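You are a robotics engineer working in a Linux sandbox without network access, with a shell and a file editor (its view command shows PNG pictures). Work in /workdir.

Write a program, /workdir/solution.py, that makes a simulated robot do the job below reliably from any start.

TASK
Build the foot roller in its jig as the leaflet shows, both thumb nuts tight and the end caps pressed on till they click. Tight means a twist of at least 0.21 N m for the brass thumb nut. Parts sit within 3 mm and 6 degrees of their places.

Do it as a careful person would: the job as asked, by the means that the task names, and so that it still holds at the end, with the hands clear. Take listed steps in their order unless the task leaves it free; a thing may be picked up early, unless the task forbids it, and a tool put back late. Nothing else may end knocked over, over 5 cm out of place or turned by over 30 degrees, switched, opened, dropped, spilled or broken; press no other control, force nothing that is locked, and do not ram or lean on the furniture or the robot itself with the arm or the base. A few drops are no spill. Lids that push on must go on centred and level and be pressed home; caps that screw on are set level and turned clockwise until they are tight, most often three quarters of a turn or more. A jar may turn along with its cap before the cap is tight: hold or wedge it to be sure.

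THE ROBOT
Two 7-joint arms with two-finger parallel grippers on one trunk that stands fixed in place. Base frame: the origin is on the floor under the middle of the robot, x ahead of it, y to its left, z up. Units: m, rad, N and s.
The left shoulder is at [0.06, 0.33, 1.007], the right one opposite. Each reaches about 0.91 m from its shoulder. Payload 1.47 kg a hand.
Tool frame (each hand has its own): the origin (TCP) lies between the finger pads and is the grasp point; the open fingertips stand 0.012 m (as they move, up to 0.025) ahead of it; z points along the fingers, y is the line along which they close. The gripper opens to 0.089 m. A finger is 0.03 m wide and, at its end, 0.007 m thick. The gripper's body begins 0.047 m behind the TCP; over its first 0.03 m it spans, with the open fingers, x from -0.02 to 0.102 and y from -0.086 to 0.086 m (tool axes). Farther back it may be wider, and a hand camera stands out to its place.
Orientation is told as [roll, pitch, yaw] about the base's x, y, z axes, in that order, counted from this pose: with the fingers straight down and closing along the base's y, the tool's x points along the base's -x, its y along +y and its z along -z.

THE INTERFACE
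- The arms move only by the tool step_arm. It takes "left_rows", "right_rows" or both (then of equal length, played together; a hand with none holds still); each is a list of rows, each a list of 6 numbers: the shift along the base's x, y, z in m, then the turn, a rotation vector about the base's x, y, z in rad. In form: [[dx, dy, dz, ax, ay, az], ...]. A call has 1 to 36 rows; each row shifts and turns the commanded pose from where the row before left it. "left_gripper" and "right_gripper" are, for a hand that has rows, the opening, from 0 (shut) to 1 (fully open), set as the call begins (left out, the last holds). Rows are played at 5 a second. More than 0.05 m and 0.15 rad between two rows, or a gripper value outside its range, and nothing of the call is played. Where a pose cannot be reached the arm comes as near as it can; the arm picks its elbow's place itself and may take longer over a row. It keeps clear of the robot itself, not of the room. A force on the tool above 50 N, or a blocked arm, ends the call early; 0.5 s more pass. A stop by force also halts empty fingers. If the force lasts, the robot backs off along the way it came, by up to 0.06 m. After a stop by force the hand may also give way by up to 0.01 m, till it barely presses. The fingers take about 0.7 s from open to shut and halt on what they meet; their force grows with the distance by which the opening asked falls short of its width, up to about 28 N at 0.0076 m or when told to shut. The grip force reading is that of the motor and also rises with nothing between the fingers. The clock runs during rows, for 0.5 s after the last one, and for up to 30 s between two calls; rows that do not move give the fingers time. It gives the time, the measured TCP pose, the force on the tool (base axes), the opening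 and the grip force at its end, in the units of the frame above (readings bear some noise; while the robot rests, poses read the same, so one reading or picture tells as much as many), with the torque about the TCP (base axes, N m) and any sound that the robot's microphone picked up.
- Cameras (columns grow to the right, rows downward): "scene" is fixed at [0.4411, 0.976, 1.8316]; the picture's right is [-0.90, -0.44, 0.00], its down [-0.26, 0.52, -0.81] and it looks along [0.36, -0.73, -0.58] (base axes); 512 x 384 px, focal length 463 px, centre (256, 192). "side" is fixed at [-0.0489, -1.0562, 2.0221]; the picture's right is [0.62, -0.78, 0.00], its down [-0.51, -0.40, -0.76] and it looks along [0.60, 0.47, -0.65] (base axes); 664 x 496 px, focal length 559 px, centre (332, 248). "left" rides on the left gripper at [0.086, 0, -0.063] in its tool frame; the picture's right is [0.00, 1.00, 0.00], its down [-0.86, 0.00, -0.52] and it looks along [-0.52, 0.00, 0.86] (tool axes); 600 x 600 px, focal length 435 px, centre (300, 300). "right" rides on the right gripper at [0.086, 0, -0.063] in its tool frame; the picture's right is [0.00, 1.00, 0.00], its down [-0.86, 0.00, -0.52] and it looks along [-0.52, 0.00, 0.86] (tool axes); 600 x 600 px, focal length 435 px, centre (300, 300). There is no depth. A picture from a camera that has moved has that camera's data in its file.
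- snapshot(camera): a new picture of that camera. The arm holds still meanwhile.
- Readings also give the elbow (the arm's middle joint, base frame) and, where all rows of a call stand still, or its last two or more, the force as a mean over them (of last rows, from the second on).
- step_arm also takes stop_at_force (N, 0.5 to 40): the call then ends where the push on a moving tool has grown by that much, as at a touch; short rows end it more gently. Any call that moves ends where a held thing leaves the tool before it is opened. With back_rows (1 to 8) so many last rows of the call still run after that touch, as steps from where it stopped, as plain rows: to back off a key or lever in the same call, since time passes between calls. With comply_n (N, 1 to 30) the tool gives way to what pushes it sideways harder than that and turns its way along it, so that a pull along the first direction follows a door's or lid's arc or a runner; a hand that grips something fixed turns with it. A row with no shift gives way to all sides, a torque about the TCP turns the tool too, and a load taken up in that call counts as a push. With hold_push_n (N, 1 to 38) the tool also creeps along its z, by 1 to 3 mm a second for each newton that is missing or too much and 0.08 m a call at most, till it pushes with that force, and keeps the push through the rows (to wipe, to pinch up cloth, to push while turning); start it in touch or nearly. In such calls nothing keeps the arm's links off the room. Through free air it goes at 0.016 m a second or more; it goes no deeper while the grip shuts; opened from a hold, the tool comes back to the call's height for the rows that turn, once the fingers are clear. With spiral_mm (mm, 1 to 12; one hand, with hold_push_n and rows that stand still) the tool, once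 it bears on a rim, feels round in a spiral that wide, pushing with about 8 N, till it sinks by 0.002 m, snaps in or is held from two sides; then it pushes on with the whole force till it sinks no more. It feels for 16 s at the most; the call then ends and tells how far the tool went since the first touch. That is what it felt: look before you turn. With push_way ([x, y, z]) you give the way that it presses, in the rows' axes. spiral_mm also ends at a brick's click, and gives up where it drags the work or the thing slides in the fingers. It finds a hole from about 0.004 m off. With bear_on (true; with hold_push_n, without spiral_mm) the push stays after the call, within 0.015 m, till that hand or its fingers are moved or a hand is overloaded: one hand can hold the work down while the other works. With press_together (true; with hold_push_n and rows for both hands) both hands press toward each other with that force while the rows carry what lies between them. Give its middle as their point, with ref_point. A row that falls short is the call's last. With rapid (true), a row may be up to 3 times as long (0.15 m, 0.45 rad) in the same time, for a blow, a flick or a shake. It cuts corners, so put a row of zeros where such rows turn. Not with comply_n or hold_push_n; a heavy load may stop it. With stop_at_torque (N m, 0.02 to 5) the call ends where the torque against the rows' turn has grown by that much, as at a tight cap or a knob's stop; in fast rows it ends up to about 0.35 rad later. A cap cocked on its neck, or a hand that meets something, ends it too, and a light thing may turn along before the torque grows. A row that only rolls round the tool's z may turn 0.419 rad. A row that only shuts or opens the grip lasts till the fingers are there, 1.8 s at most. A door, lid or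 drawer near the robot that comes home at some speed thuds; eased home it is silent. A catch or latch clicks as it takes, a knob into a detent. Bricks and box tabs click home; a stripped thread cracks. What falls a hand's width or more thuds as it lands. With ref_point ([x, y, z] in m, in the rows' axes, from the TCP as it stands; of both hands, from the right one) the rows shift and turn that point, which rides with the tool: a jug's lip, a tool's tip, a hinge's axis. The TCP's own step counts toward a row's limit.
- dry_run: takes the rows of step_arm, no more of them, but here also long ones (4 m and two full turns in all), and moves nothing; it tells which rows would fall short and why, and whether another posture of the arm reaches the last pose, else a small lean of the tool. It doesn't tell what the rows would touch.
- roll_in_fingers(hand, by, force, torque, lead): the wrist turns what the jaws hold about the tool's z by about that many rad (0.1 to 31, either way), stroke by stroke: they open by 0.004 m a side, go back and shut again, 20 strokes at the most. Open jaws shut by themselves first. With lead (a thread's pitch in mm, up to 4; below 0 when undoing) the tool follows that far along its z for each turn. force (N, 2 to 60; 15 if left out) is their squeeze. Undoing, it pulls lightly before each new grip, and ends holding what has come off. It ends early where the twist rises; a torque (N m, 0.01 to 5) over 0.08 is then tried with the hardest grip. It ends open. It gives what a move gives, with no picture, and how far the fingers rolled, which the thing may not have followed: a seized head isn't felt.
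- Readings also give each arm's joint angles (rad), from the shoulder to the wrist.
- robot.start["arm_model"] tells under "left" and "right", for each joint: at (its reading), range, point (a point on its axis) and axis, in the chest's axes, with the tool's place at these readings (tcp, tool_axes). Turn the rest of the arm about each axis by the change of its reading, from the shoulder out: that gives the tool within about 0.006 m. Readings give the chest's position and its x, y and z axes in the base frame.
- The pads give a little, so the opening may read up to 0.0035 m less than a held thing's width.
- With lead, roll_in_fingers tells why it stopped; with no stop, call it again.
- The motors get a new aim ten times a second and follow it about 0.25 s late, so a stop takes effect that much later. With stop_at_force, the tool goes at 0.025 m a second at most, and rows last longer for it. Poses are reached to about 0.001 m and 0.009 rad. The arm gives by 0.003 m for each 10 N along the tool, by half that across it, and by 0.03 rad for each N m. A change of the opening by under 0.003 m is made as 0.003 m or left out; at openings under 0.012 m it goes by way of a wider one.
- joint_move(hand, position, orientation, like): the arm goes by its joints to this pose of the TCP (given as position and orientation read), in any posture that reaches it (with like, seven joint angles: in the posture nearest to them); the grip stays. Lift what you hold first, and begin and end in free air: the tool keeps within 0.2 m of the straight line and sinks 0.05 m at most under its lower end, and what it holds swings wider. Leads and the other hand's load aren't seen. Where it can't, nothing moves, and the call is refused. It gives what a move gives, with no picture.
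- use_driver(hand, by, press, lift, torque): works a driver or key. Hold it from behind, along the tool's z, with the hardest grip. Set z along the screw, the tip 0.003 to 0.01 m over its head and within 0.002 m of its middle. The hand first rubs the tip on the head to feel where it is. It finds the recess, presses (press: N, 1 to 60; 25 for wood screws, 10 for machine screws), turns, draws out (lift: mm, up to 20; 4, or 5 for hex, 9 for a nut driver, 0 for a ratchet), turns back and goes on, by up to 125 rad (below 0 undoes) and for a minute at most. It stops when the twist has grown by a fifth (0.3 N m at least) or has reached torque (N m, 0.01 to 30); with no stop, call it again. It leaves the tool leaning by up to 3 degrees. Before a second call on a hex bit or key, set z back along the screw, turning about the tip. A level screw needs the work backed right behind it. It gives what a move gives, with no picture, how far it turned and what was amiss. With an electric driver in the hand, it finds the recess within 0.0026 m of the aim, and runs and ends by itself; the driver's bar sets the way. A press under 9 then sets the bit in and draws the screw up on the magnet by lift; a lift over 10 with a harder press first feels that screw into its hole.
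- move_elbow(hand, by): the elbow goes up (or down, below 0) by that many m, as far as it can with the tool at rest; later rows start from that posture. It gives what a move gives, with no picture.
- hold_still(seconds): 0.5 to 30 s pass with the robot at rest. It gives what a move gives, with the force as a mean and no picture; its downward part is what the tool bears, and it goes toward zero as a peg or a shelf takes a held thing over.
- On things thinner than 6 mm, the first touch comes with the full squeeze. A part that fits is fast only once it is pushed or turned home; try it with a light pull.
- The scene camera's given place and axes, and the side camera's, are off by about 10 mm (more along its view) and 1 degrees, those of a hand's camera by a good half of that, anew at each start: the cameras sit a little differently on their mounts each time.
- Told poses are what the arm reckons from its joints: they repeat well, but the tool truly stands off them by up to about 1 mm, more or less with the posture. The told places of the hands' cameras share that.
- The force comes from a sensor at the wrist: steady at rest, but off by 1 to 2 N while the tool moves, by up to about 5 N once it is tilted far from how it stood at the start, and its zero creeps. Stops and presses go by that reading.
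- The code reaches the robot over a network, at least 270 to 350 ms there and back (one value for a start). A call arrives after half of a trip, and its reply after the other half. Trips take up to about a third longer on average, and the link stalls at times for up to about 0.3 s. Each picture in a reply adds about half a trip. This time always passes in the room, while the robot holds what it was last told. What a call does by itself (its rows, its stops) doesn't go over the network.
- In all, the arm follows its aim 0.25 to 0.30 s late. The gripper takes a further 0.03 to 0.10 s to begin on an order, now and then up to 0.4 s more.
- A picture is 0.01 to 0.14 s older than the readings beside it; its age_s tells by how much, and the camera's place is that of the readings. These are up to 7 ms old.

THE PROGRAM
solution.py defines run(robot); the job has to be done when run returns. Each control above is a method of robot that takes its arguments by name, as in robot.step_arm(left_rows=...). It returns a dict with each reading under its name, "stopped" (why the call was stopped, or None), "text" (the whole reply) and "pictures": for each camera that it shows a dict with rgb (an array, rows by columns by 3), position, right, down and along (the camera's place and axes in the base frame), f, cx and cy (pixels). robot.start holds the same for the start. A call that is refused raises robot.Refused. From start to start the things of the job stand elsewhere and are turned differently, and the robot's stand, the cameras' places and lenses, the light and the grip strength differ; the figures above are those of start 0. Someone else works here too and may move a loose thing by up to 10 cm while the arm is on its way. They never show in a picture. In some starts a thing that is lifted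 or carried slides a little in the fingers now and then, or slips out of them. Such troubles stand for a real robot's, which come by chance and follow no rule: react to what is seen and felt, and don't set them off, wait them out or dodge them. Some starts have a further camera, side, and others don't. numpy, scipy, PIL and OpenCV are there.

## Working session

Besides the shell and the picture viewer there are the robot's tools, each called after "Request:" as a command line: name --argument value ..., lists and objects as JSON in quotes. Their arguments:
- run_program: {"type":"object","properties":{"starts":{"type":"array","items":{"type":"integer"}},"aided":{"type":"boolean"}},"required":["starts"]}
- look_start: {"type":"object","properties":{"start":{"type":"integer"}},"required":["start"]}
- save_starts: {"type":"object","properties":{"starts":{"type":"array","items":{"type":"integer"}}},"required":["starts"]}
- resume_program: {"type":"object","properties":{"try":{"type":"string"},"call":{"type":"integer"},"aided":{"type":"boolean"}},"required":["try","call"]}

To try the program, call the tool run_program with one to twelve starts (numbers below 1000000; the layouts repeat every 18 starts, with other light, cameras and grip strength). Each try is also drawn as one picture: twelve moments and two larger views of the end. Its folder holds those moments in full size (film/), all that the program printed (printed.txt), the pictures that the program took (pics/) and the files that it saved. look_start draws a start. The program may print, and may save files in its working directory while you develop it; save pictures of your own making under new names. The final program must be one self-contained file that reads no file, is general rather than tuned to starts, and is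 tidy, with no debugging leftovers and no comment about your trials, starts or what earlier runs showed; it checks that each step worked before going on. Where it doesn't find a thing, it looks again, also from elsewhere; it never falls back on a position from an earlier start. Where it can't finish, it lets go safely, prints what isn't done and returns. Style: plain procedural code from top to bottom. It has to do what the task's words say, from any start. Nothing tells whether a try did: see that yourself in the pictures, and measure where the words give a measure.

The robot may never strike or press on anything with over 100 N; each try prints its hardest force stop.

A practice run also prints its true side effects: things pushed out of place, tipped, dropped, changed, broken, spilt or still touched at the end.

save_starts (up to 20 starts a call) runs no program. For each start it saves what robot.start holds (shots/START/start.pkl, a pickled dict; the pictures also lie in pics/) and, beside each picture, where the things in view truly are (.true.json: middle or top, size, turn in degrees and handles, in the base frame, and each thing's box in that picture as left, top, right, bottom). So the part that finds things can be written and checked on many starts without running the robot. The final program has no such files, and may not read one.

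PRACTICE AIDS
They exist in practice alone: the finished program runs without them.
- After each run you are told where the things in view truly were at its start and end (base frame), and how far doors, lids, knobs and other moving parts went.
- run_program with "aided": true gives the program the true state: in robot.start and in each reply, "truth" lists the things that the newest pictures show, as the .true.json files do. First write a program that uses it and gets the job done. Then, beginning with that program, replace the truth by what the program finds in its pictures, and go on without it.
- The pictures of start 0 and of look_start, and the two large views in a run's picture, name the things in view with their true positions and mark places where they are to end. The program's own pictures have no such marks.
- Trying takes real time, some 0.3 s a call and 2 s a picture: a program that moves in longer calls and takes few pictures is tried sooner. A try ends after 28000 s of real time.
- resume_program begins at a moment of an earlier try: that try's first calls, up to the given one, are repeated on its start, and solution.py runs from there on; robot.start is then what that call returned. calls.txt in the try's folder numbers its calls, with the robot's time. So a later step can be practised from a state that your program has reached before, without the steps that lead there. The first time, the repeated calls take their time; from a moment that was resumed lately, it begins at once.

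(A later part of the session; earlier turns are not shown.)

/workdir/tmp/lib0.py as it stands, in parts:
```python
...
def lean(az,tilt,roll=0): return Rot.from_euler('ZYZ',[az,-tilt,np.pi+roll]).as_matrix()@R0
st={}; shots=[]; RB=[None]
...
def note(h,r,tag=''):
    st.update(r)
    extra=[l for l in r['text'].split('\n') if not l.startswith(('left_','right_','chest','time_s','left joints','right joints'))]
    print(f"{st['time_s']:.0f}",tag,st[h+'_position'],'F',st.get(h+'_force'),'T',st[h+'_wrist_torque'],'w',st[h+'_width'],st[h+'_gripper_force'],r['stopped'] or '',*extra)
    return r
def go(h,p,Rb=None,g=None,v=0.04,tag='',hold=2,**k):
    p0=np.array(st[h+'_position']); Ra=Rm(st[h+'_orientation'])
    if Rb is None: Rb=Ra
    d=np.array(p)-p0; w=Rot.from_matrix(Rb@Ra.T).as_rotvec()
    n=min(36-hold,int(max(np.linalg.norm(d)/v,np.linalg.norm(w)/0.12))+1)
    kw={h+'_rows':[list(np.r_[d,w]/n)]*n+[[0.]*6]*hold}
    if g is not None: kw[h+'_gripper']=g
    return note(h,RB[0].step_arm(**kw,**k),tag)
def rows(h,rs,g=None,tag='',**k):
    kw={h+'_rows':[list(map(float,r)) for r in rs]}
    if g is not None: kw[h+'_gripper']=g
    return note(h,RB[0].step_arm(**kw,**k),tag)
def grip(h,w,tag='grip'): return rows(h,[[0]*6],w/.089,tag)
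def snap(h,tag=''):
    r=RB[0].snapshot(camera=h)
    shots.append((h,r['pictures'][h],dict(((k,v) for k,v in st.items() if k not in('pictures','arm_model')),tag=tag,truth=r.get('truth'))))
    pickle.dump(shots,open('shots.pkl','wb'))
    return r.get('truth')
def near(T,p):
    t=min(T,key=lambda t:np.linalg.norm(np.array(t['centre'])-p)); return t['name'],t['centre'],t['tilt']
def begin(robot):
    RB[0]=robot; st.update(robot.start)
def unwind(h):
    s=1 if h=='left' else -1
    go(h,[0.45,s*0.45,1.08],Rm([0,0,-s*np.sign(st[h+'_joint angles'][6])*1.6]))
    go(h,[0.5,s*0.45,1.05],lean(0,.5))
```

```bash
cd /workdir; head -32 runs/005_start0/printed.txt; python3 -c "
import pickle,numpy as np,cv2
S=pickle.load(open('runs/005_start0/shots.pkl','rb'))
ims=[p['rgb'][:,:,::-1] for h,p,s in S]
cv2.imwrite('tmp/a.png',np.vstack([np.hstack([ims[i][200:] for i in r]) for r in [(1,5,9),(2,6,10)]]))
"
```

```text
4  [0.4498, -0.4504, 1.0805] F [0.0, 0.0, 0.0] T [0.0, 0.01, -0.01] w 0.0887 0.0 
8  [0.5001, -0.4499, 1.0494] F [0.8, 0.9, -0.9] T [-0.12, 0.05, -0.07] w 0.0887 0.0 
11  [0.6999, -0.1999, 1.0006] F [1.0, 2.0, -1.8] T [-0.18, -0.08, -0.2] w 0.0887 0.1 
12 zero [0.6997, -0.1997, 1.0007] F [1.1, 1.8, -1.3] T [-0.17, -0.02, -0.17] w 0.0887 0.0 
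13 zero [0.6997, -0.1997, 1.0006] F [0.7, 1.8, -1.3] T [-0.18, -0.05, -0.19] w 0.0887 0.0 
14 zero [0.6997, -0.1997, 1.0006] F [0.9, 2.1, -1.1] T [-0.2, -0.02, -0.21] w 0.0887 0.1 
15 x.2 [0.6997, -0.1997, 1.0006] F [0.8, 2.0, -1.0] T [-0.2, -0.01, -0.2] w 0.0887 0.1 
16 x.2 [0.6997, -0.1997, 1.0006] F [1.1, 1.9, -1.3] T [-0.19, -0.02, -0.19] w 0.0887 0.1 
17 x.2 [0.6997, -0.1997, 1.0006] F [0.9, 2.2, -1.3] T [-0.21, -0.03, -0.22] w 0.0887 0.2 
18 x.2 [0.6997, -0.1997, 1.0006] F [0.8, 1.8, -1.1] T [-0.18, -0.03, -0.19] w 0.0887 0.0 
20 x.2 [0.701, -0.2001, 1.0003] F [1.3, 1.8, -0.9] T [-0.18, 0.04, -0.18] w 0.0887 0.0 
21 x.2 [0.701, -0.2002, 1.0005] F [1.2, 2.0, -1.0] T [-0.2, 0.02, -0.19] w 0.0887 0.1 
22 y-.3 [0.701, -0.2002, 1.0005] F [1.3, 1.9, -1.1] T [-0.2, 0.03, -0.19] w 0.0887 0.0 
23 y-.3 [0.701, -0.2002, 1.0005] F [1.1, 1.8, -1.1] T [-0.18, 0.01, -0.18] w 0.0887 0.0 
24 y-.3 [0.701, -0.2002, 1.0005] F [1.3, 1.7, -0.9] T [-0.17, 0.04, -0.16] w 0.0887 0.0 
25 y-.3 [0.7006, -0.2013, 1.0007] F [1.2, 1.9, -1.0] T [-0.19, 0.02, -0.19] w 0.0887 0.1 
27  [0.6778, -0.3991, 0.8799] F [1.1, 1.1, -0.6] T [-0.16, 0.1, -0.09] w 0.0559 0.1 
30 down [0.6783, -0.3989, 0.7792] F [0.9, 1.1, -0.9] T [-0.16, 0.07, -0.08] w 0.0559 0.1 
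32 grip [0.6783, -0.3989, 0.7794] F [1.0, 1.0, -0.8] T [-0.15, 0.08, -0.08] w 0.0399 27.7 
34 lift [0.6774, -0.3995, 0.8002] F [0.9, 0.9, -1.2] T [-0.14, 0.06, -0.08] w 0.0399 27.4 
36  [0.6594, -0.3984, 0.9805] F [0.9, 0.9, -0.9] T [-0.14, 0.08, -0.07] w 0.0399 27.3 
39  [0.7305, -0.1315, 0.9727] F [0.9, 0.5, -0.7] T [-0.08, 0.09, -0.04] w 0.0399 28.0 
41  [0.7303, -0.1305, 0.9479] F [0.9, 1.1, -1.0] T [-0.16, 0.06, -0.08] w 0.0399 27.6 
('studded roller', [0.73, -0.131, 0.937], 0)
45 insert [0.7304, -0.1304, 0.8921] F [0.8, 0.9, -0.9] T [-0.13, 0.06, -0.06] w 0.0399 27.4 
('studded roller', [0.731, -0.131, 0.881], 0)
47 grip [0.7305, -0.1303, 0.8924] F [0.9, 1.1, -0.6] T [-0.17, 0.07, -0.07] w 0.0467 0.0 
('studded roller', [0.73, -0.131, 0.787], 0)
50  [0.7303, -0.1315, 0.9727] F [0.9, 1.2, -0.7] T [-0.17, 0.07, -0.09] w 0.0467 0.0 
53  [0.6777, -0.4693, 0.8801] F [1.1, 1.6, -1.7] T [-0.19, -0.05, -0.2] w 0.0559 0.1 
56 down [0.6782, -0.4701, 0.7793] F [1.4, 1.9, -1.4] T [-0.21, 0.0, -0.21] w 0.0559 0.1 
57 grip [0.6781, -0.4701, 0.7794] F [1.3, 1.9, -1.2] T [-0.21, 0.01, -0.22] w 0.0396 27.8 
```

View /workdir/tmp/a.png

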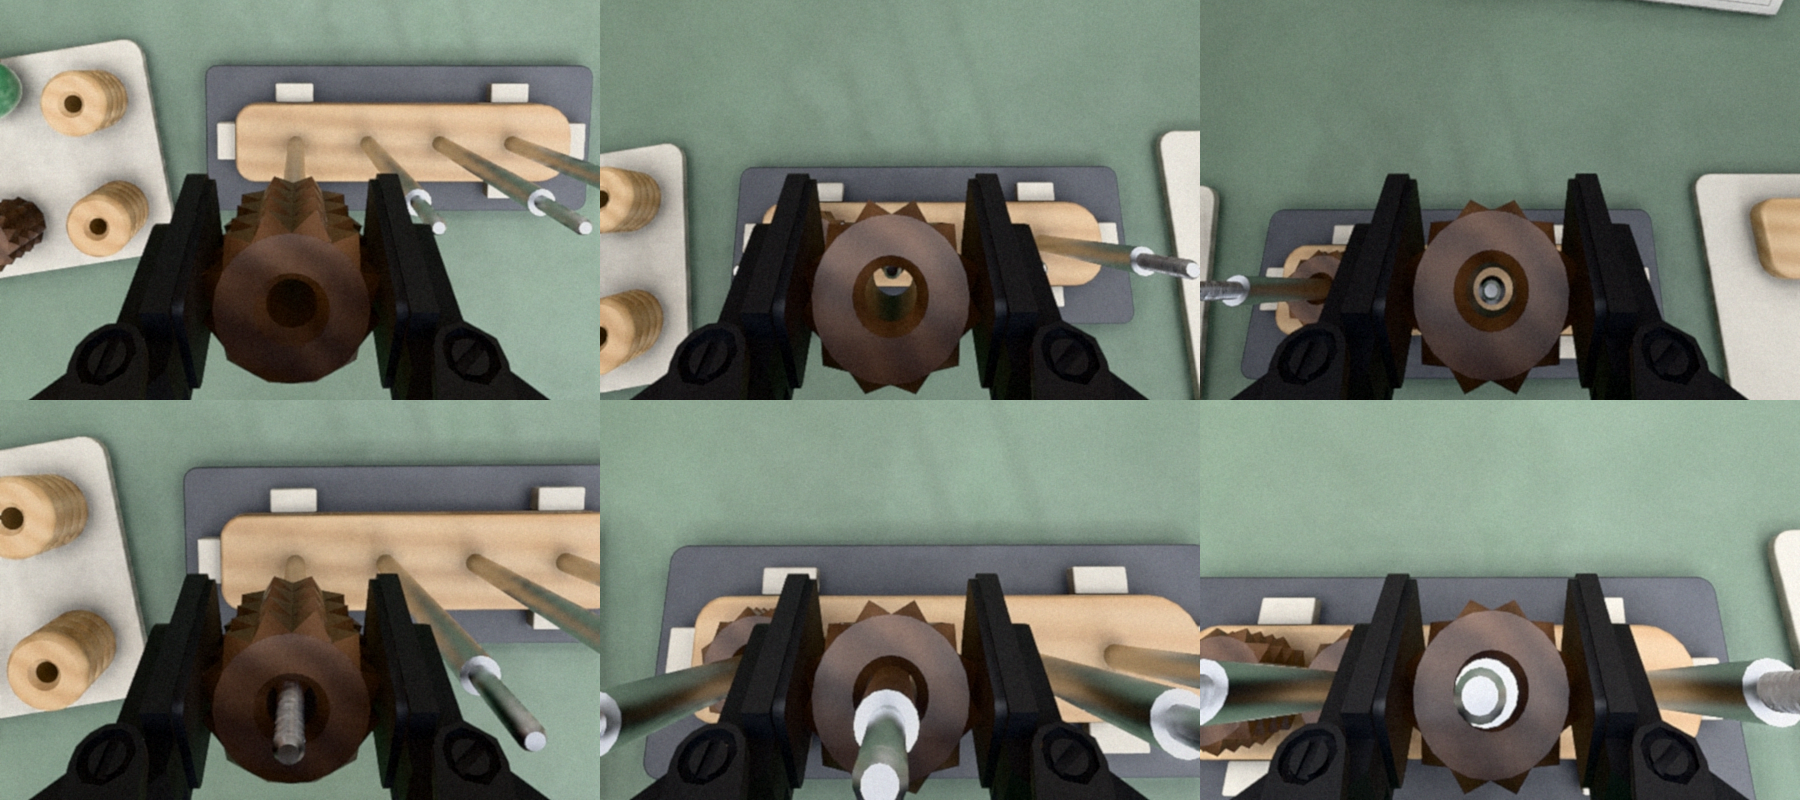

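```bash
cd /workdir
cat tmp/lib0.py - > solution.py <<'E'
def run(robot):
    begin(robot); h='right'
    unwind('right')
    JX,JY=.58,-.2
    R=lean(np.pi/2,.52); p=np.array([.61,-.505,.778])
    go(h,p+UP*.12,R,.068/.089); snap(h,'hover')
    go(h,p,R,v=.02,tag='down'); grip(h,0)
    go(h,p+UP*.02,R,v=.01,tag='lift'); go(h,p+UP*.2,R)
    t=np.array([JX,JY,.912+.029])
    go(h,t+UP*.03,R); go(h,t+UP*.004,R,v=.01)
    T=snap(h,'bar'); print(near(T,t))
    go(h,t-UP*.035,R,v=.002,stop_at_force=8,tag='insert')
    T=snap(h,'in'); print(near(T,t))
    grip(h,.062); go(h,t+UP*.05,R,v=.02)
    T=snap(h,'released'); print(near(T,t))
    # nut 1, upright tool
    R=lean(0,0); p=np.array([.458,-.399,.749+.028])
    go(h,[.458,-.399,.99],R,.044/.089); go(h,p+UP*.06,R); snap(h,'hover')
    go(h,p,R,v=.02,tag='down'); grip(h,0)
    go(h,p+UP*.02,R,v=.01,tag='lift'); go(h,p+UP*.2,R)
    t=np.array([JX,JY-.069,.912+.028])
    go(h,t+UP*.03,R); go(h,t+UP*.004,R,v=.01)
    T=snap(h,'nut'); print(near(T,t))
    go(h,t-UP*.015,R,v=.001,stop_at_force=4,tag='touch')
    T=snap(h,'nut'); print(near(T,t))
    for i in range(5):
        r=note(h,robot.roll_in_fingers(hand=h,by=12,force=20,torque=.3,lead=1),'roll')
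        T=snap(h,'nut'); print(near(T,t),min(T,key=lambda q:np.linalg.norm(np.array(q['centre'])-t))['yaw'])
        if 'twist' in r['text'] or 'tight' in r['text']: break
    grip(h,.04); go(h,t+UP*.05,R,v=.02)
    # cap
    R=lean(0,.4); p=np.array([.458-.004,-.541,.749+.031])
    go(h,[.458,-.541,.99],R,.034/.089); go(h,p+UP*.06,R); snap(h,'hover')
    go(h,p,R,v=.02,tag='down'); grip(h,0)
    go(h,p+UP*.02,R,v=.01,tag='lift'); go(h,p+UP*.2,R)
    t=np.array([JX-.004,JY+.023,.9095+.031])
    go(h,t+UP*.03,R); go(h,t+UP*.004,R,v=.01)
    T=snap(h,'cap'); print(near(T,t))
    go(h,t-UP*.015,R,v=.001,stop_at_force=4,tag='touch')
    for i in range(8):
        rows(h,[[0,0,-.001,0,0,0]],tag='press')
        if st[h+'_force'][2]>33: break
    T=snap(h,'cap'); print(near(T,t))
    grip(h,.03); go(h,t+UP*.05,R,v=.02)
    T=snap(h,'cap'); print(near(T,t))
    go(h,[JX-.1,JY,.97],lean(0,1.5)); snap(h,'side')
E
```

```text
(no output)
```

Request:
run_program --starts '[4]' --aided true

```text
start 4: the program ran to its end; ended at 271 s after 63 calls; force stops 0; side effects: none; picture: runs/006_start4/film.png
truly, at the start (base frame, m): ribbed roller middle [0.496, 0.213, 0.768], turned -90.0 degrees; studded roller middle [0.598, 0.156, 0.768], turned -170.0 degrees; studded roller middle [0.528, -0.541, 0.768], turned -90.0 degrees; ribbed roller middle [0.496, 0.0, 0.768], turned -90.0 degrees; studded roller middle [0.528, -0.399, 0.768], turned -90.0 degrees; jade roller middle [0.516, 0.142, 0.768], turned -180.0 degrees; jade roller middle [0.572, 0.071, 0.768], turned -90.0 degrees; studded roller middle [0.528, -0.612, 0.768], turned -90.0 degrees; ribbed roller middle [0.572, 0.213, 0.768], turned -90.0 degrees; studded roller middle [0.528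, -0.47, 0.768], turned -90.0 degrees; studded roller middle [0.496, 0.071, 0.768], turned -90.0 degrees; ribbed roller middle [0.572, 0.0, 0.768], turned -90.0 degrees; side bar middle [0.61, -0.505, 0.757], turned -90.0 degrees; brass thumb nut middle [0.458, -0.399, 0.758], turned 90.0 degrees; black end cap middle [0.458, -0.541, 0.757], turned 90.0 degrees; brass thumb nut middle [0.458, -0.47, 0.758], turned 90.0 degrees
truly, at the end (base frame, m): ribbed roller middle [0.496, 0.213, 0.768], turned -90.0 degrees; studded roller middle [0.598, 0.156, 0.768], turned -170.0 degrees; studded roller middle [0.528, -0.541, 0.768], turned -90.0 degrees; ribbed roller middle [0.496, 0.0, 0.768], turned -90.0 degrees; studded roller middle [0.528, -0.399, 0.768], turned -90.0 degrees; jade roller middle [0.516, 0.142, 0.768], turned -180.0 degrees; jade roller middle [0.572, 0.071, 0.768], turned -90.0 degrees; studded roller middle [0.528, -0.612, 0.768], turned -90.0 degrees; ribbed roller middle [0.572, 0.213, 0.768], turned -90.0 degrees; studded roller middle [0.528, -0.47, 0.768], turned -90.0 degrees; studded roller middle [0.496, 0.071, 0.768], turned -90.0 degrees; ribbed roller middle [0.572, 0.0, 0.768], turned -90.0 degrees; side bar middle [0.581, -0.201, 0.893], turned -91.0 degrees; brass thumb nut middle [0.579, -0.27, 0.91], turned 75.0 degrees; black end cap middle [0.488, -0.601, 0.757], turned 86.0 degrees; brass thumb nut middle [0.458, -0.47, 0.758], turned 90.0 degrees
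twist at the wrist rose to the torque asked for
('brass thumb nut', [0.579, -0.27, 0.91], 0) 75.0
228 grip [0.5786, -0.2703, 0.9303] F [-0.2, -0.1, -0.2] T [0.01, -0.03, 0.01] w 0.0393 0.1 
230  [0.5797, -0.2691, 0.9903] F [-0.1, -0.1, -0.3] T [0.0, -0.02, 0.0] w 0.0393 0.0 
233  [0.4579, -0.5412, 0.9903] F [-0.1, 0.2, -0.1] T [-0.01, -0.03, -0.02] w 0.0339 0.0 
235  [0.4546, -0.5415, 0.8394] F [-0.1, 0.4, 0.2] T [-0.05, -0.02, -0.03] w 0.0339 0.1 
237 down [0.4542, -0.5401, 0.7802] F [-0.1, 0.2, 0.0] T [-0.01, -0.03, -0.02] w 0.0339 0.1 
239 grip [0.454, -0.5401, 0.7802] F [-0.2, -0.1, -0.1] T [0.01, -0.04, -0.01] w 0.0 20.9 
241 lift [0.4537, -0.5415, 0.7996] F [0.1, 0.0, -0.2] T [0.02, -0.02, 0.0] w 0.0 21.3 
243  [0.4542, -0.5413, 0.981] F [0.0, -0.1, -0.1] T [0.03, -0.03, -0.01] w 0.0 21.3 
246  [0.5768, -0.177, 0.9709] F [-0.2, 0.4, -0.1] T [-0.05, -0.06, -0.03] w 0.0 22.2 
248  [0.5756, -0.1779, 0.9443] F [-0.3, 0.4, -0.2] T [-0.05, -0.06, -0.02] w 0.0 21.3 
('side bar', [0.58, -0.201, 0.893], 0)
252 touch [0.5754, -0.1775, 0.9349] F [-0.3, 0.2, 0.0] T [-0.03, -0.02, -0.02] w 0.0 21.5 stopped in row 14 (right hand): the force on the tool changed by as much as was asked; the commanded pose now lies on the row's line, as far along as the tool got stopped in row 14 (right hand): the force on the tool changed by as much as was asked; the commanded pose now lies on the row's line, as far along as the tool got
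253 press [0.5756, -0.1774, 0.935] F [-0.2, 0.0, 1.6] T [-0.01, -0.04, -0.01] w 0.0 22.1 
254 press [0.5756, -0.1774, 0.9349] F [-0.4, -0.1, 3.4] T [-0.03, -0.04, -0.02] w 0.0 21.3 
256 press [0.5756, -0.1774, 0.9349] F [-1.2, -0.3, 4.8] T [-0.01, -0.03, -0.01] w 0.0 21.2 
257 press [0.5757, -0.1774, 0.9349] F [-2.3, -0.7, 6.5] T [-0.05, 0.0, -0.02] w 0.0 21.6 
258 press [0.5759, -0.1774, 0.9349] F [-2.7, -1.2, 7.7] T [-0.03, -0.02, -0.01] w 0.0 21.1 
259 press [0.5765, -0.1772, 0.9351] F [-3.0, -1.3, 9.0] T [-0.05, -0.01, -0.02] w 0.0 21.9 
260 press [0.5762, -0.1772, 0.9351] F [-3.1, -1.1, 10.1] T [-0.04, 0.0, -0.02] w 0.0 21.8 
261 press [0.577, -0.1772, 0.935] F [-3.0, -1.6, 11.6] T [-0.08, 0.03, -0.03] w 0.0 22.2 
('side bar', [0.582, -0.201, 0.893], 1)
264 grip [0.5759, -0.1773, 0.935] F [0.2, 0.4, -0.2] T [-0.04, 0.0, -0.02] w 0.03 0.0 
266  [0.5754, -0.1767, 0.9826] F [0.2, 0.4, 0.0] T [-0.04, 0.01, -0.03] w 0.03 0.1 
('side bar', [0.581, -0.201, 0.893], 0)
270  [0.4807, -0.1998, 0.9692] F [0.0, 0.9, -0.5] T [0.07, -0.08, -0.15] w 0.03 0.1
```

```bash
cd /workdir; head -40 runs/006_start4/printed.txt | cut -c1-420; python3 -c "
import pickle,numpy as np,cv2
S=pickle.load(open('runs/006_start4/shots.pkl','rb'))
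print([(i,s['tag']) for i,(h,p,s) in enumerate(S)])
for h,p,s in S: print([t['centre'] for t in s['truth'] if 'cap' in t['name']],end='')
ims=[p['rgb'][:,:,::-1] for h,p,s in S]
k=[i for i,x in enumerate(S) if x[2]['tag']=='hover'][-1]
cv2.imwrite('tmp/a.png',np.vstack([np.hstack([ims[i] for i in r]) for r in [(0,1,2),(5,k,-1)]]))
"
```

```text
4  [0.4493, -0.451, 1.0806] F [-0.3, 0.1, 0.0] T [-0.01, -0.04, 0.0] w 0.0888 0.0 
8  [0.4999, -0.4492, 1.0491] F [0.2, 0.3, -0.2] T [-0.01, 0.0, -0.03] w 0.0888 0.0 
12  [0.61, -0.5047, 0.8983] F [0.3, 0.2, 0.0] T [0.03, 0.08, 0.0] w 0.0681 0.0 
15 down [0.6101, -0.5047, 0.7779] F [-0.1, 0.1, -0.2] T [0.04, 0.02, -0.02] w 0.0681 0.0 
17 grip [0.6101, -0.5048, 0.7781] F [-0.1, 0.0, -0.2] T [0.07, 0.06, -0.01] w 0.0501 27.9 
19 lift [0.6101, -0.5052, 0.7977] F [0.0, 0.3, -1.5] T [0.04, 0.04, -0.02] w 0.0501 27.7 
21  [0.61, -0.5049, 0.9784] F [0.1, 0.0, -1.3] T [0.07, 0.04, -0.01] w 0.0501 27.8 
24  [0.5796, -0.2005, 0.9709] F [-0.1, -0.2, -1.2] T [0.09, 0.01, -0.04] w 0.0501 27.6 
26  [0.5802, -0.1995, 0.945] F [0.1, -0.1, -1.4] T [0.08, 0.04, -0.01] w 0.0501 27.7 
('side bar', [0.58, -0.199, 0.924], 0)
32 insert [0.581, -0.2, 0.9139] F [-1.0, -1.0, 0.4] T [0.14, 0.06, 0.1] w 0.0501 27.6 stopped in row 20 (right hand): the force on the tool changed by as much as was asked; the commanded pose now lies on the row's line, as far along as the tool got stopped in row 20 (right hand): the force on the tool changed by as much as was asked; the commanded pose now lies on the row's line, as far along as the tool got
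('side bar', [0.581, -0.2, 0.893], 0)
33 grip [0.5811, -0.1999, 0.9139] F [0.1, 0.0, -0.4] T [0.08, 0.04, -0.01] w 0.0615 0.0 
36  [0.5796, -0.1995, 0.9912] F [-0.1, 0.0, -0.1] T [0.06, 0.02, -0.03] w 0.0615 0.1 
('side bar', [0.581, -0.2, 0.893], 0)
40  [0.457, -0.3989, 0.99] F [0.0, -0.1, -0.1] T [0.01, 0.0, 0.0] w 0.0435 0.1 
42  [0.4586, -0.399, 0.8361] F [0.0, 0.2, -0.2] T [-0.03, -0.01, 0.0] w 0.0435 0.1 
45 down [0.4584, -0.3987, 0.7772] F [-0.2, 0.1, 0.0] T [-0.02, -0.03, 0.0] w 0.0435 0.1 
47 grip [0.4583, -0.3988, 0.7773] F [0.0, 0.0, 0.2] T [-0.02, 0.01, 0.01] w 0.0279 27.3 
48 lift [0.4581, -0.3987, 0.7971] F [0.2, -0.2, -0.8] T [0.02, 0.03, 0.0] w 0.0279 27.4 
51  [0.4577, -0.3993, 0.9775] F [-0.1, 0.2, -0.8] T [-0.03, -0.01, 0.0] w 0.0279 27.8 
53  [0.5804, -0.2685, 0.9691] F [0.1, 0.2, -0.8] T [-0.03, 0.02, 0.0] w 0.0279 28.1 
55  [0.5801, -0.2693, 0.9443] F [-0.1, 0.4, -0.6] T [-0.06, -0.02, 0.01] w 0.0279 27.5 
('brass thumb nut', [0.58, -0.269, 0.926], 0)
59 touch [0.5798, -0.2697, 0.9355] F [0.1, 0.3, 0.3] T [-0.05, -0.03, 0.01] w 0.0279 28.2 stopped in row 13 (right hand): the force on the tool changed by as much as was asked; the commanded pose now lies on the row's line, as far along as the tool got stopped in row 13 (right hand): the force on the tool changed by as much as was asked; the commanded pose now lies on the row's line, as far along as the tool got
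('brass thumb nut', [0.58, -0.269, 0.916], 0)
101 roll [0.5795, -0.2701, 0.9346] F [-0.2, 0.0, -0.3] T [-0.01, -0.02, 0.0] w 0.042 0.1  fingers rolled: 12.008 strokes: 5
('brass thumb nut', [0.579, -0.27, 0.915], 0) 125.0
151 roll [0.5796, -0.27, 0.9326] F [0.1, -0.2, -0.1] T [0.02, 0.03, 0.0] w 0.042 0.1  fingers rolled: 12.008 strokes: 5
('brass thumb nut', [0.579, -0.27, 0.913], 0) 158.0
200 roll [0.579, -0.2705, 0.9303] F [-0.1, -0.1, 0.0] T [0.0, 0.0, 0.01] w 0.042 0.0  fingers rolled: 12.008 strokes: 5
('brass thumb nut', [0.579, -0.27, 0.911], 0) -168.0
226 roll [0.5786, -0.2703, 0.9303] F [-0.3, -0.2, 0.0] T [0.02, -0.05, 0.01] w 0.042 0.0 the twist at the wrist rose to the torque asked for fingers rolled: 2.234 strokes: 3 stopped: the twist at the wrist rose to the torque asked for
('brass thumb nut', [0.579, -0.27, 0.91], 0) 75.0
228 grip [0.5786, -0.2703, 0.9303] F [-0.2, -0.1, -0.2] T [0.01, -0.03, 0.01] w 0.0393 0.1 
230  [0.5797, -0.2691, 0.9903] F [-0.1, -0.1, -0.3] T [0.0, -0.02, 0.0] w 0.0393 0.0 
233  [0.4579, -0.5412, 0.9903] F [-0.1, 0.2, -0.1] T [-0.01, -0.03, -0.02] w 0.0339 0.0 
235  [0.4546, -0.5415, 0.8394] F [-0.1, 0.4, 0.2] T [-0.05, -0.02, -0.03] w 0.0339 0.1 
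237 down [0.4542, -0.5401, 0.7802] F [-0.1, 0.2, 0.0] T [-0.01, -0.03, -0.02] w 0.0339 0.1 
239 grip [0.454, -0.5401, 0.7802] F [-0.2, -0.1, -0.1] T [0.01, -0.04, -0.01] w 0.0 20.9 
[(0, 'hover'), (1, 'bar'), (2, 'in'), (3, 'released'), (4, 'hover'), (5, 'nut'), (6, 'nut'), (7, 'nut'), (8, 'nut'), (9, 'nut'), (10, 'nut'), (11, 'hover'), (12, 'cap'), (13, 'cap'), (14, 'cap'), (15, 'side')]
[[0.458, -0.541, 0.757]][[0.458, -0.541, 0.757]][[0.458, -0.541, 0.757]][[0.458, -0.541, 0.757]][[0.458, -0.541, 0.757]][[0.458, -0.541, 0.757]][[0.458, -0.541, 0.757]][[0.458, -0.541, 0.757]][[0.458, -0.541, 0.757]][[0.458, -0.541, 0.757]][[0.458, -0.541, 0.757]][[0.458, -0.541, 0.757]][[0.488, -0.601, 0.757]][[0.488, -0.601, 0.757]][[0.488, -0.601, 0.757]][[0.488, -0.601, 0.757]]
```

View /workdir/tmp/a.png

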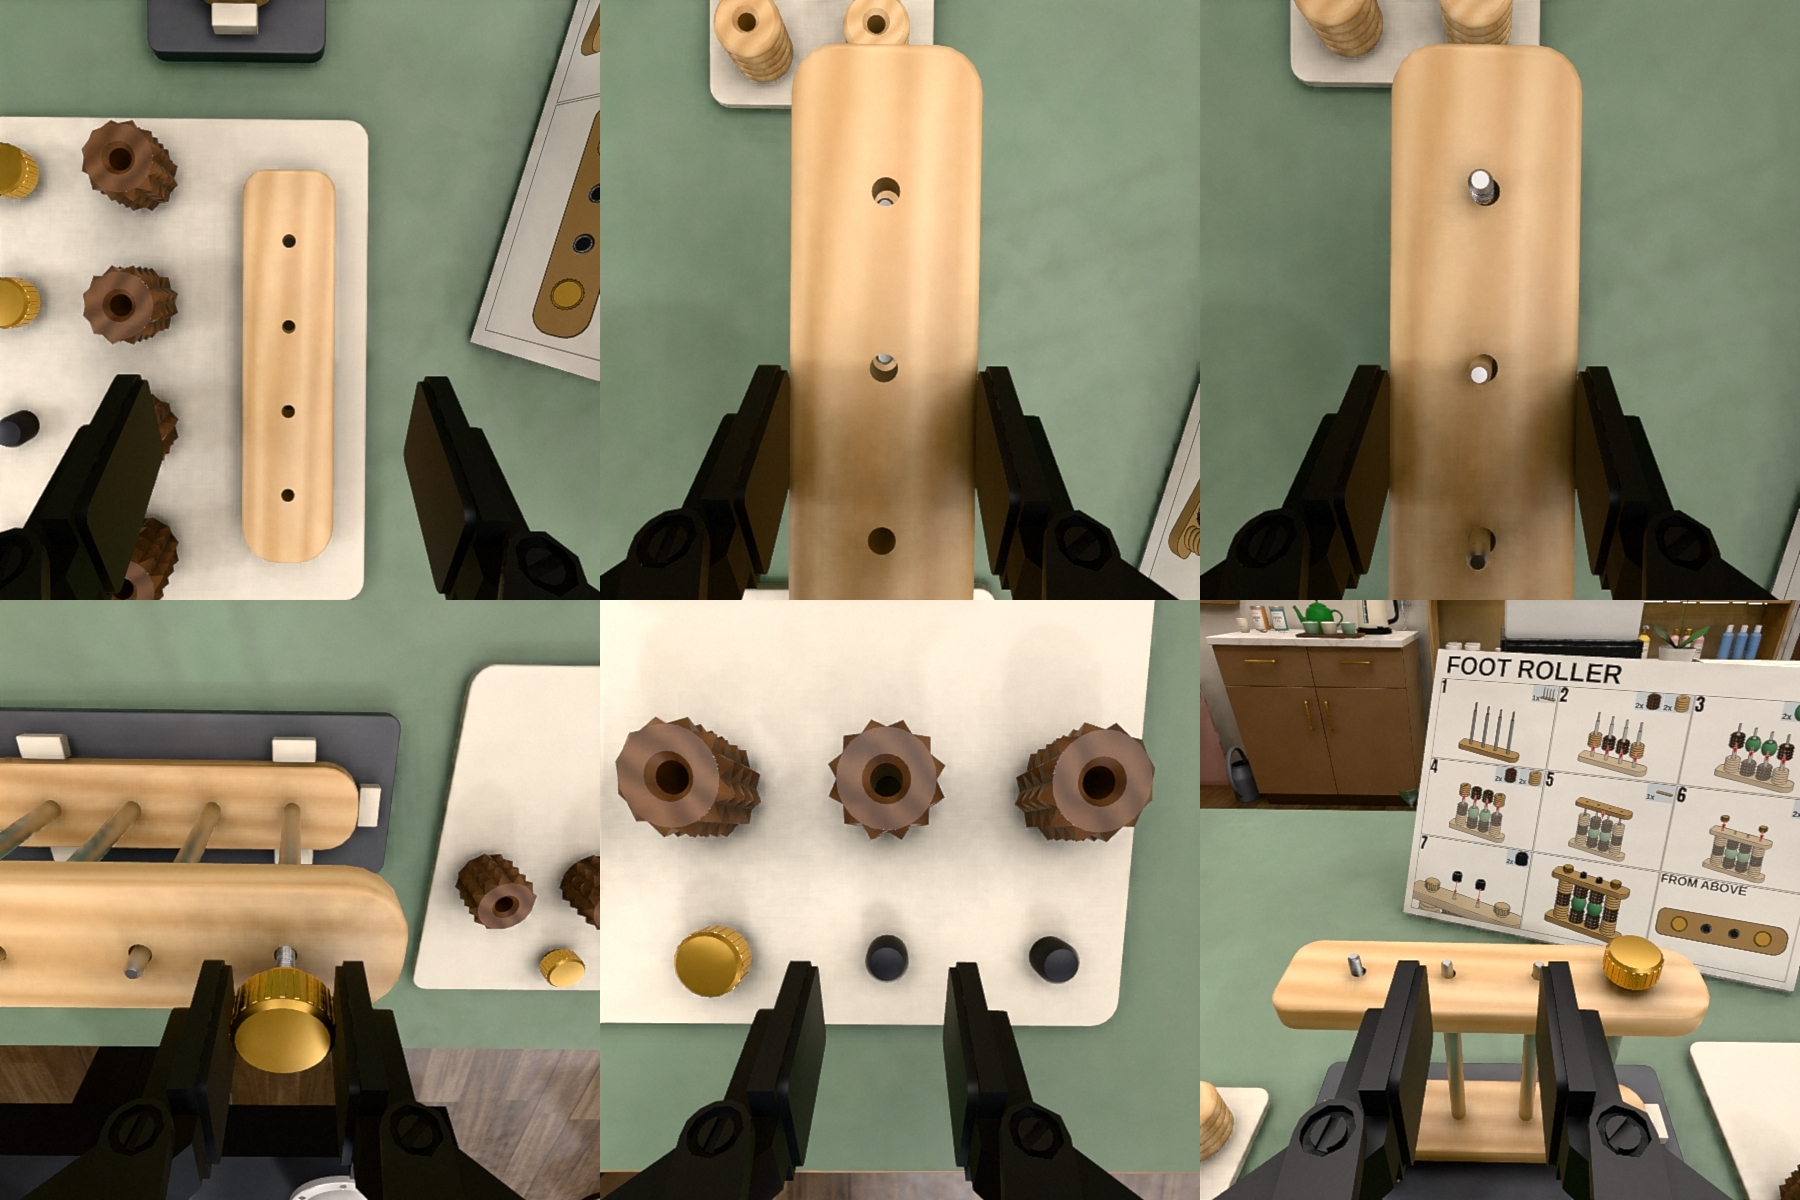

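```bash
cd /workdir
cat >> tmp/lib0.py <<'E'
def find(T,name,p):
    return np.array(min([t for t in T if name in t['name']],key=lambda t:np.linalg.norm(np.array(t['centre'])-p))['centre'])
def pick(h,name,p,R,w,up,off=np.zeros(3)):
    for k in range(3):
        go(h,np.r_[p[:2],.9]+off,R,(w+.016)/.089); T=snap(h,'hover'); q=find(T,name,p)
        if np.linalg.norm(q[:2]-p[:2])>.005: p=q; continue
        go(h,q+UP*up+off,R,v=.01,tag='down',stop_at_force=8); grip(h,0)
        ok=st[h+'_width']>w-.005
        go(h,q+UP*(up+.02)+off,R,v=.01,tag='lift')
        if ok: return q
E
cat tmp/lib0.py - > solution.py <<'E'
def run(robot):
    begin(robot); h='right'
    unwind('right')
    JX,JY=.73,0.
    R=lean(np.pi/2,.52); off=np.array([0,-.046,0])
    go(h,[.66,-.35,1.0],R)
    q=pick(h,'bar',np.array([.76,-.305,.757]),R,.05,.021,off)
    go(h,[.70,-.35,.98],R); go(h,[.68,-.046,.98],R)
    t=np.array([JX,JY,.912+.029])+off
    go(h,t+UP*.015,R); go(h,t+UP*.004,R,v=.01)
    T=snap(h,'bar'); print(near(T,t))
    go(h,t-UP*.035,R,v=.002,stop_at_force=8,tag='insert')
    T=snap(h,'in'); print(near(T,t))
    grip(h,.062); go(h,t+UP*.02,R,v=.02)
    go(h,[.6,-.25,1.0],lean(0,.6))
    th=.66
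    q=pick(h,'nut',np.array([.608,-.199,.758]),lean(0,th),.028,.022)
    go(h,[.6,-.2,.98],lean(0,th))
    t=np.array([JX,JY+.069,.912+.031]); az=np.arctan2(t[1]+.33,t[0]-.06); half=.8
    R=lean(az+half,th)
    go(h,t+UP*.03,R); go(h,t+UP*.004,R,v=.01)
    T=snap(h,'nut'); print(near(T,t))
    go(h,t-UP*.015,R,v=.001,stop_at_force=4,tag='touch')
    n=12; a=2*half/n; dz=a/6.283*.001
    for i in range(30):
        r=rows(h,[[0]*6]*3+[[0,0,-dz,0,0,-a]]*n,0,'turn',stop_at_torque=.15)
        if i%4==0 or r['stopped']:
            T=snap(h,'nut'); print(near(T,t),min(T,key=lambda q:np.linalg.norm(np.array(q['centre'])-t))['yaw'],st[h+'_joint angles'])
        if r['stopped'] and i>18: break
        if r['stopped']:
            grip(h,.036); go(h,st[h+'_position'],R)
        else: rows(h,[[0]*6]*2+[[0,0,0,0,0,a]]*n,.036/.089,'back')
    grip(h,.036); go(h,st[h+'_position'],R); grip(h,0)
    for i in range(16):
        rows(h,[[0,0,0,0,0,-.03],[0]*6,[0]*6],tag='twist')
    T=snap(h,'nut'); print(near(T,t),min(T,key=lambda q:np.linalg.norm(np.array(q['centre'])-t))['yaw'])
    grip(h,.04); go(h,t+UP*.04,v=.02)
    go(h,[.6,-.25,1.0],lean(0,.6))
    th=.55
    q=pick(h,'cap',np.array([.608,-.341,.757]),lean(0,th),.018,.023)
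    go(h,[.6,-.2,.98],lean(0,th))
    t=np.array([JX,JY+.023,.9095+.031]); R=lean(.4,th)
    go(h,t+UP*.03,R); go(h,t+UP*.004,R,v=.01)
    T=snap(h,'cap'); print(near(T,t))
    go(h,t-UP*.015,R,v=.001,stop_at_force=4,tag='touch')
    T=snap(h,'cap'); print(near(T,t))
    for f in (6,12,18,24,30,36):
        rows(h,[[0]*6]*6,tag='press',hold_push_n=f,push_way=[0,0,-1])
        T=snap(h,'cap'); print(near(T,t))
    grip(h,.03); go(h,t+UP*.04,R,v=.02)
    T=snap(h,'cap'); print(near(T,t))
    go(h,[JX-.12,JY,.97],lean(0,1.5)); snap(h,'side')
E
```

```text
(no output)
```

Request:
run_program --starts '[5]' --aided true

```text
start 5: the program ran to its end; ended at 351 s after 133 calls; force stops 0; side effects: none; picture: runs/007_start5/film.png
truly, at the start (base frame, m): ribbed roller middle [0.662, 0.411, 0.768], turned -93.0 degrees; studded roller middle [0.786, 0.285, 0.763], turned 98.0 degrees; studded roller middle [0.678, -0.351, 0.768], turned -21.0 degrees; ribbed roller middle [0.649, 0.198, 0.768], turned -93.0 degrees; studded roller middle [0.678, -0.199, 0.768], turned -90.0 degrees; jade roller middle [0.658, 0.34, 0.768], turned -93.0 degrees; jade roller middle [0.729, 0.264, 0.768], turned -93.0 degrees; studded roller middle [0.66, -0.444, 0.768], turned 174.0 degrees; ribbed roller middle [0.749, 0.35, 0.768], turned 132.0 degrees; studded roller middle [0.678, -0.27, 0.768], turned -90.0 degrees; studded roller middle [0.653, 0.269, 0.768], turned -93.0 degrees; ribbed roller middle [0.725, 0.193, 0.768], turned -93.0 degrees; side bar middle [0.76, -0.305, 0.757], turned -90.0 degrees; brass thumb nut middle [0.608, -0.199, 0.758], turned 90.0 degrees; black end cap middle [0.608, -0.341, 0.757], turned 90.0 degrees; brass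 thumb nut middle [0.608, -0.27, 0.758], turned 90.0 degrees
truly, at the end (base frame, m): ribbed roller middle [0.662, 0.411, 0.768], turned -93.0 degrees; studded roller middle [0.786, 0.285, 0.763], turned 98.0 degrees; studded roller middle [0.678, -0.351, 0.768], turned -21.0 degrees; ribbed roller middle [0.649, 0.198, 0.768], turned -93.0 degrees; studded roller middle [0.678, -0.199, 0.768], turned -90.0 degrees; jade roller middle [0.658, 0.34, 0.768], turned -93.0 degrees; jade roller middle [0.729, 0.264, 0.768], turned -93.0 degrees; studded roller middle [0.66, -0.444, 0.768], turned 174.0 degrees; ribbed roller middle [0.749, 0.35, 0.768], turned 132.0 degrees; studded roller middle [0.678, -0.27, 0.768], turned -90.0 degrees; studded roller middle [0.653, 0.269, 0.768], turned -93.0 degrees; ribbed roller middle [0.725, 0.193, 0.768], turned -93.0 degrees; side bar middle [0.731, 0.002, 0.893], turned -90.0 degrees; brass thumb nut middle [0.731, 0.07, 0.91], turned 161.0 degrees; black end cap middle [0.73, 0.024, 0.91], turned 95.0 degrees; brass thumb nut middle [0.608, -0.27, 0.758], turned 90.0 degrees
 0.1 
306  [0.608, -0.3404, 0.9004] F [-0.4, -0.2, -0.4] T [0.03, -0.07, 0.02] w 0.0339 0.0 
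312 down [0.6081, -0.3398, 0.7793] F [-0.4, -0.4, -0.4] T [0.06, -0.07, 0.04] w 0.0339 0.0 
314 grip [0.6082, -0.3398, 0.7795] F [-0.4, -0.3, -0.1] T [0.06, -0.05, 0.04] w 0.0179 23.8 
316 lift [0.6078, -0.3417, 0.8001] F [-0.5, -0.5, -0.4] T [0.07, -0.08, 0.05] w 0.0179 24.0 
318  [0.5998, -0.2006, 0.9796] F [-0.5, -0.4, -0.4] T [0.06, -0.08, 0.04] w 0.0179 24.2 
321  [0.7303, 0.0231, 0.9705] F [-0.5, -0.4, -0.5] T [0.07, -0.09, 0.02] w 0.0179 23.7 
323  [0.73, 0.023, 0.9443] F [-0.6, -0.3, -0.3] T [0.06, -0.09, 0.01] w 0.0179 24.1 
('black end cap', [0.73, 0.023, 0.922], 0)
328 touch [0.7302, 0.0232, 0.9328] F [-0.1, -0.3, 0.9] T [0.05, -0.07, 0.02] w 0.0179 23.9 stopped in row 18 (right hand): the force on the tool changed by as much as was asked; the commanded pose now lies on the row's line, as far along as the tool got stopped in row 18 (right hand): the force on the tool changed by as much as was asked; the commanded pose now lies on the row's line, as far along as the tool got
('black end cap', [0.73, 0.023, 0.91], 0)
330 press [0.7305, 0.0234, 0.9327] F [-0.7, -0.3, 5.9] T [0.07, -0.07, 0.02] w 0.0179 23.6 
('black end cap', [0.73, 0.024, 0.91], 0)
333 press [0.731, 0.0237, 0.9326] F [-1.4, -0.8, 11.2] T [0.02, -0.07, 0.0] w 0.0179 23.9 
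('black end cap', [0.731, 0.024, 0.91], 0)
335 press [0.7313, 0.0239, 0.9303] F [-1.8, -0.8, 16.0] T [0.02, -0.04, 0.01] w 0.0179 23.4 
('black end cap', [0.731, 0.024, 0.91], 1)
338 press [0.7323, 0.0237, 0.93] F [-5.6, -1.7, 24.0] T [0.05, 0.07, 0.02] w 0.0179 23.8 
('black end cap', [0.732, 0.024, 0.91], 0)
340 press [0.7335, 0.0234, 0.9302] F [-6.8, -3.4, 29.6] T [0.07, 0.13, 0.09] w 0.0179 24.1 
('black end cap', [0.733, 0.024, 0.91], 0)
344 press [0.734, 0.0233, 0.9306] F [-2.7, -0.8, 2.5] T [0.02, -0.02, 0.0] w 0.0179 24.3 stopped in row 6 (right hand): the arm was blocked; the commanded pose is now the measured one stops so far: 1 stopped in row 6 (right hand): the arm was blocked; the commanded pose is now the measured one
('black end cap', [0.734, 0.024, 0.911], 0)
345 grip [0.7342, 0.0234, 0.9299] F [-1.3, 0.3, 0.6] T [0.03, -0.14, -0.02] w 0.0301 0.2  stops so far: 1
347  [0.7301, 0.023, 0.9796] F [-0.7, -0.1, -0.2] T [0.03, -0.09, -0.01] w 0.0301 0.0  stops so far: 1
('black end cap', [0.73, 0.024, 0.91], 0)
351  [0.6109, -0.0008, 0.9703] F [-0.9, -1.0, -0.7] T [0.04, -0.1, 0.17] w 0.0301 0.0  stops so far: 1
```

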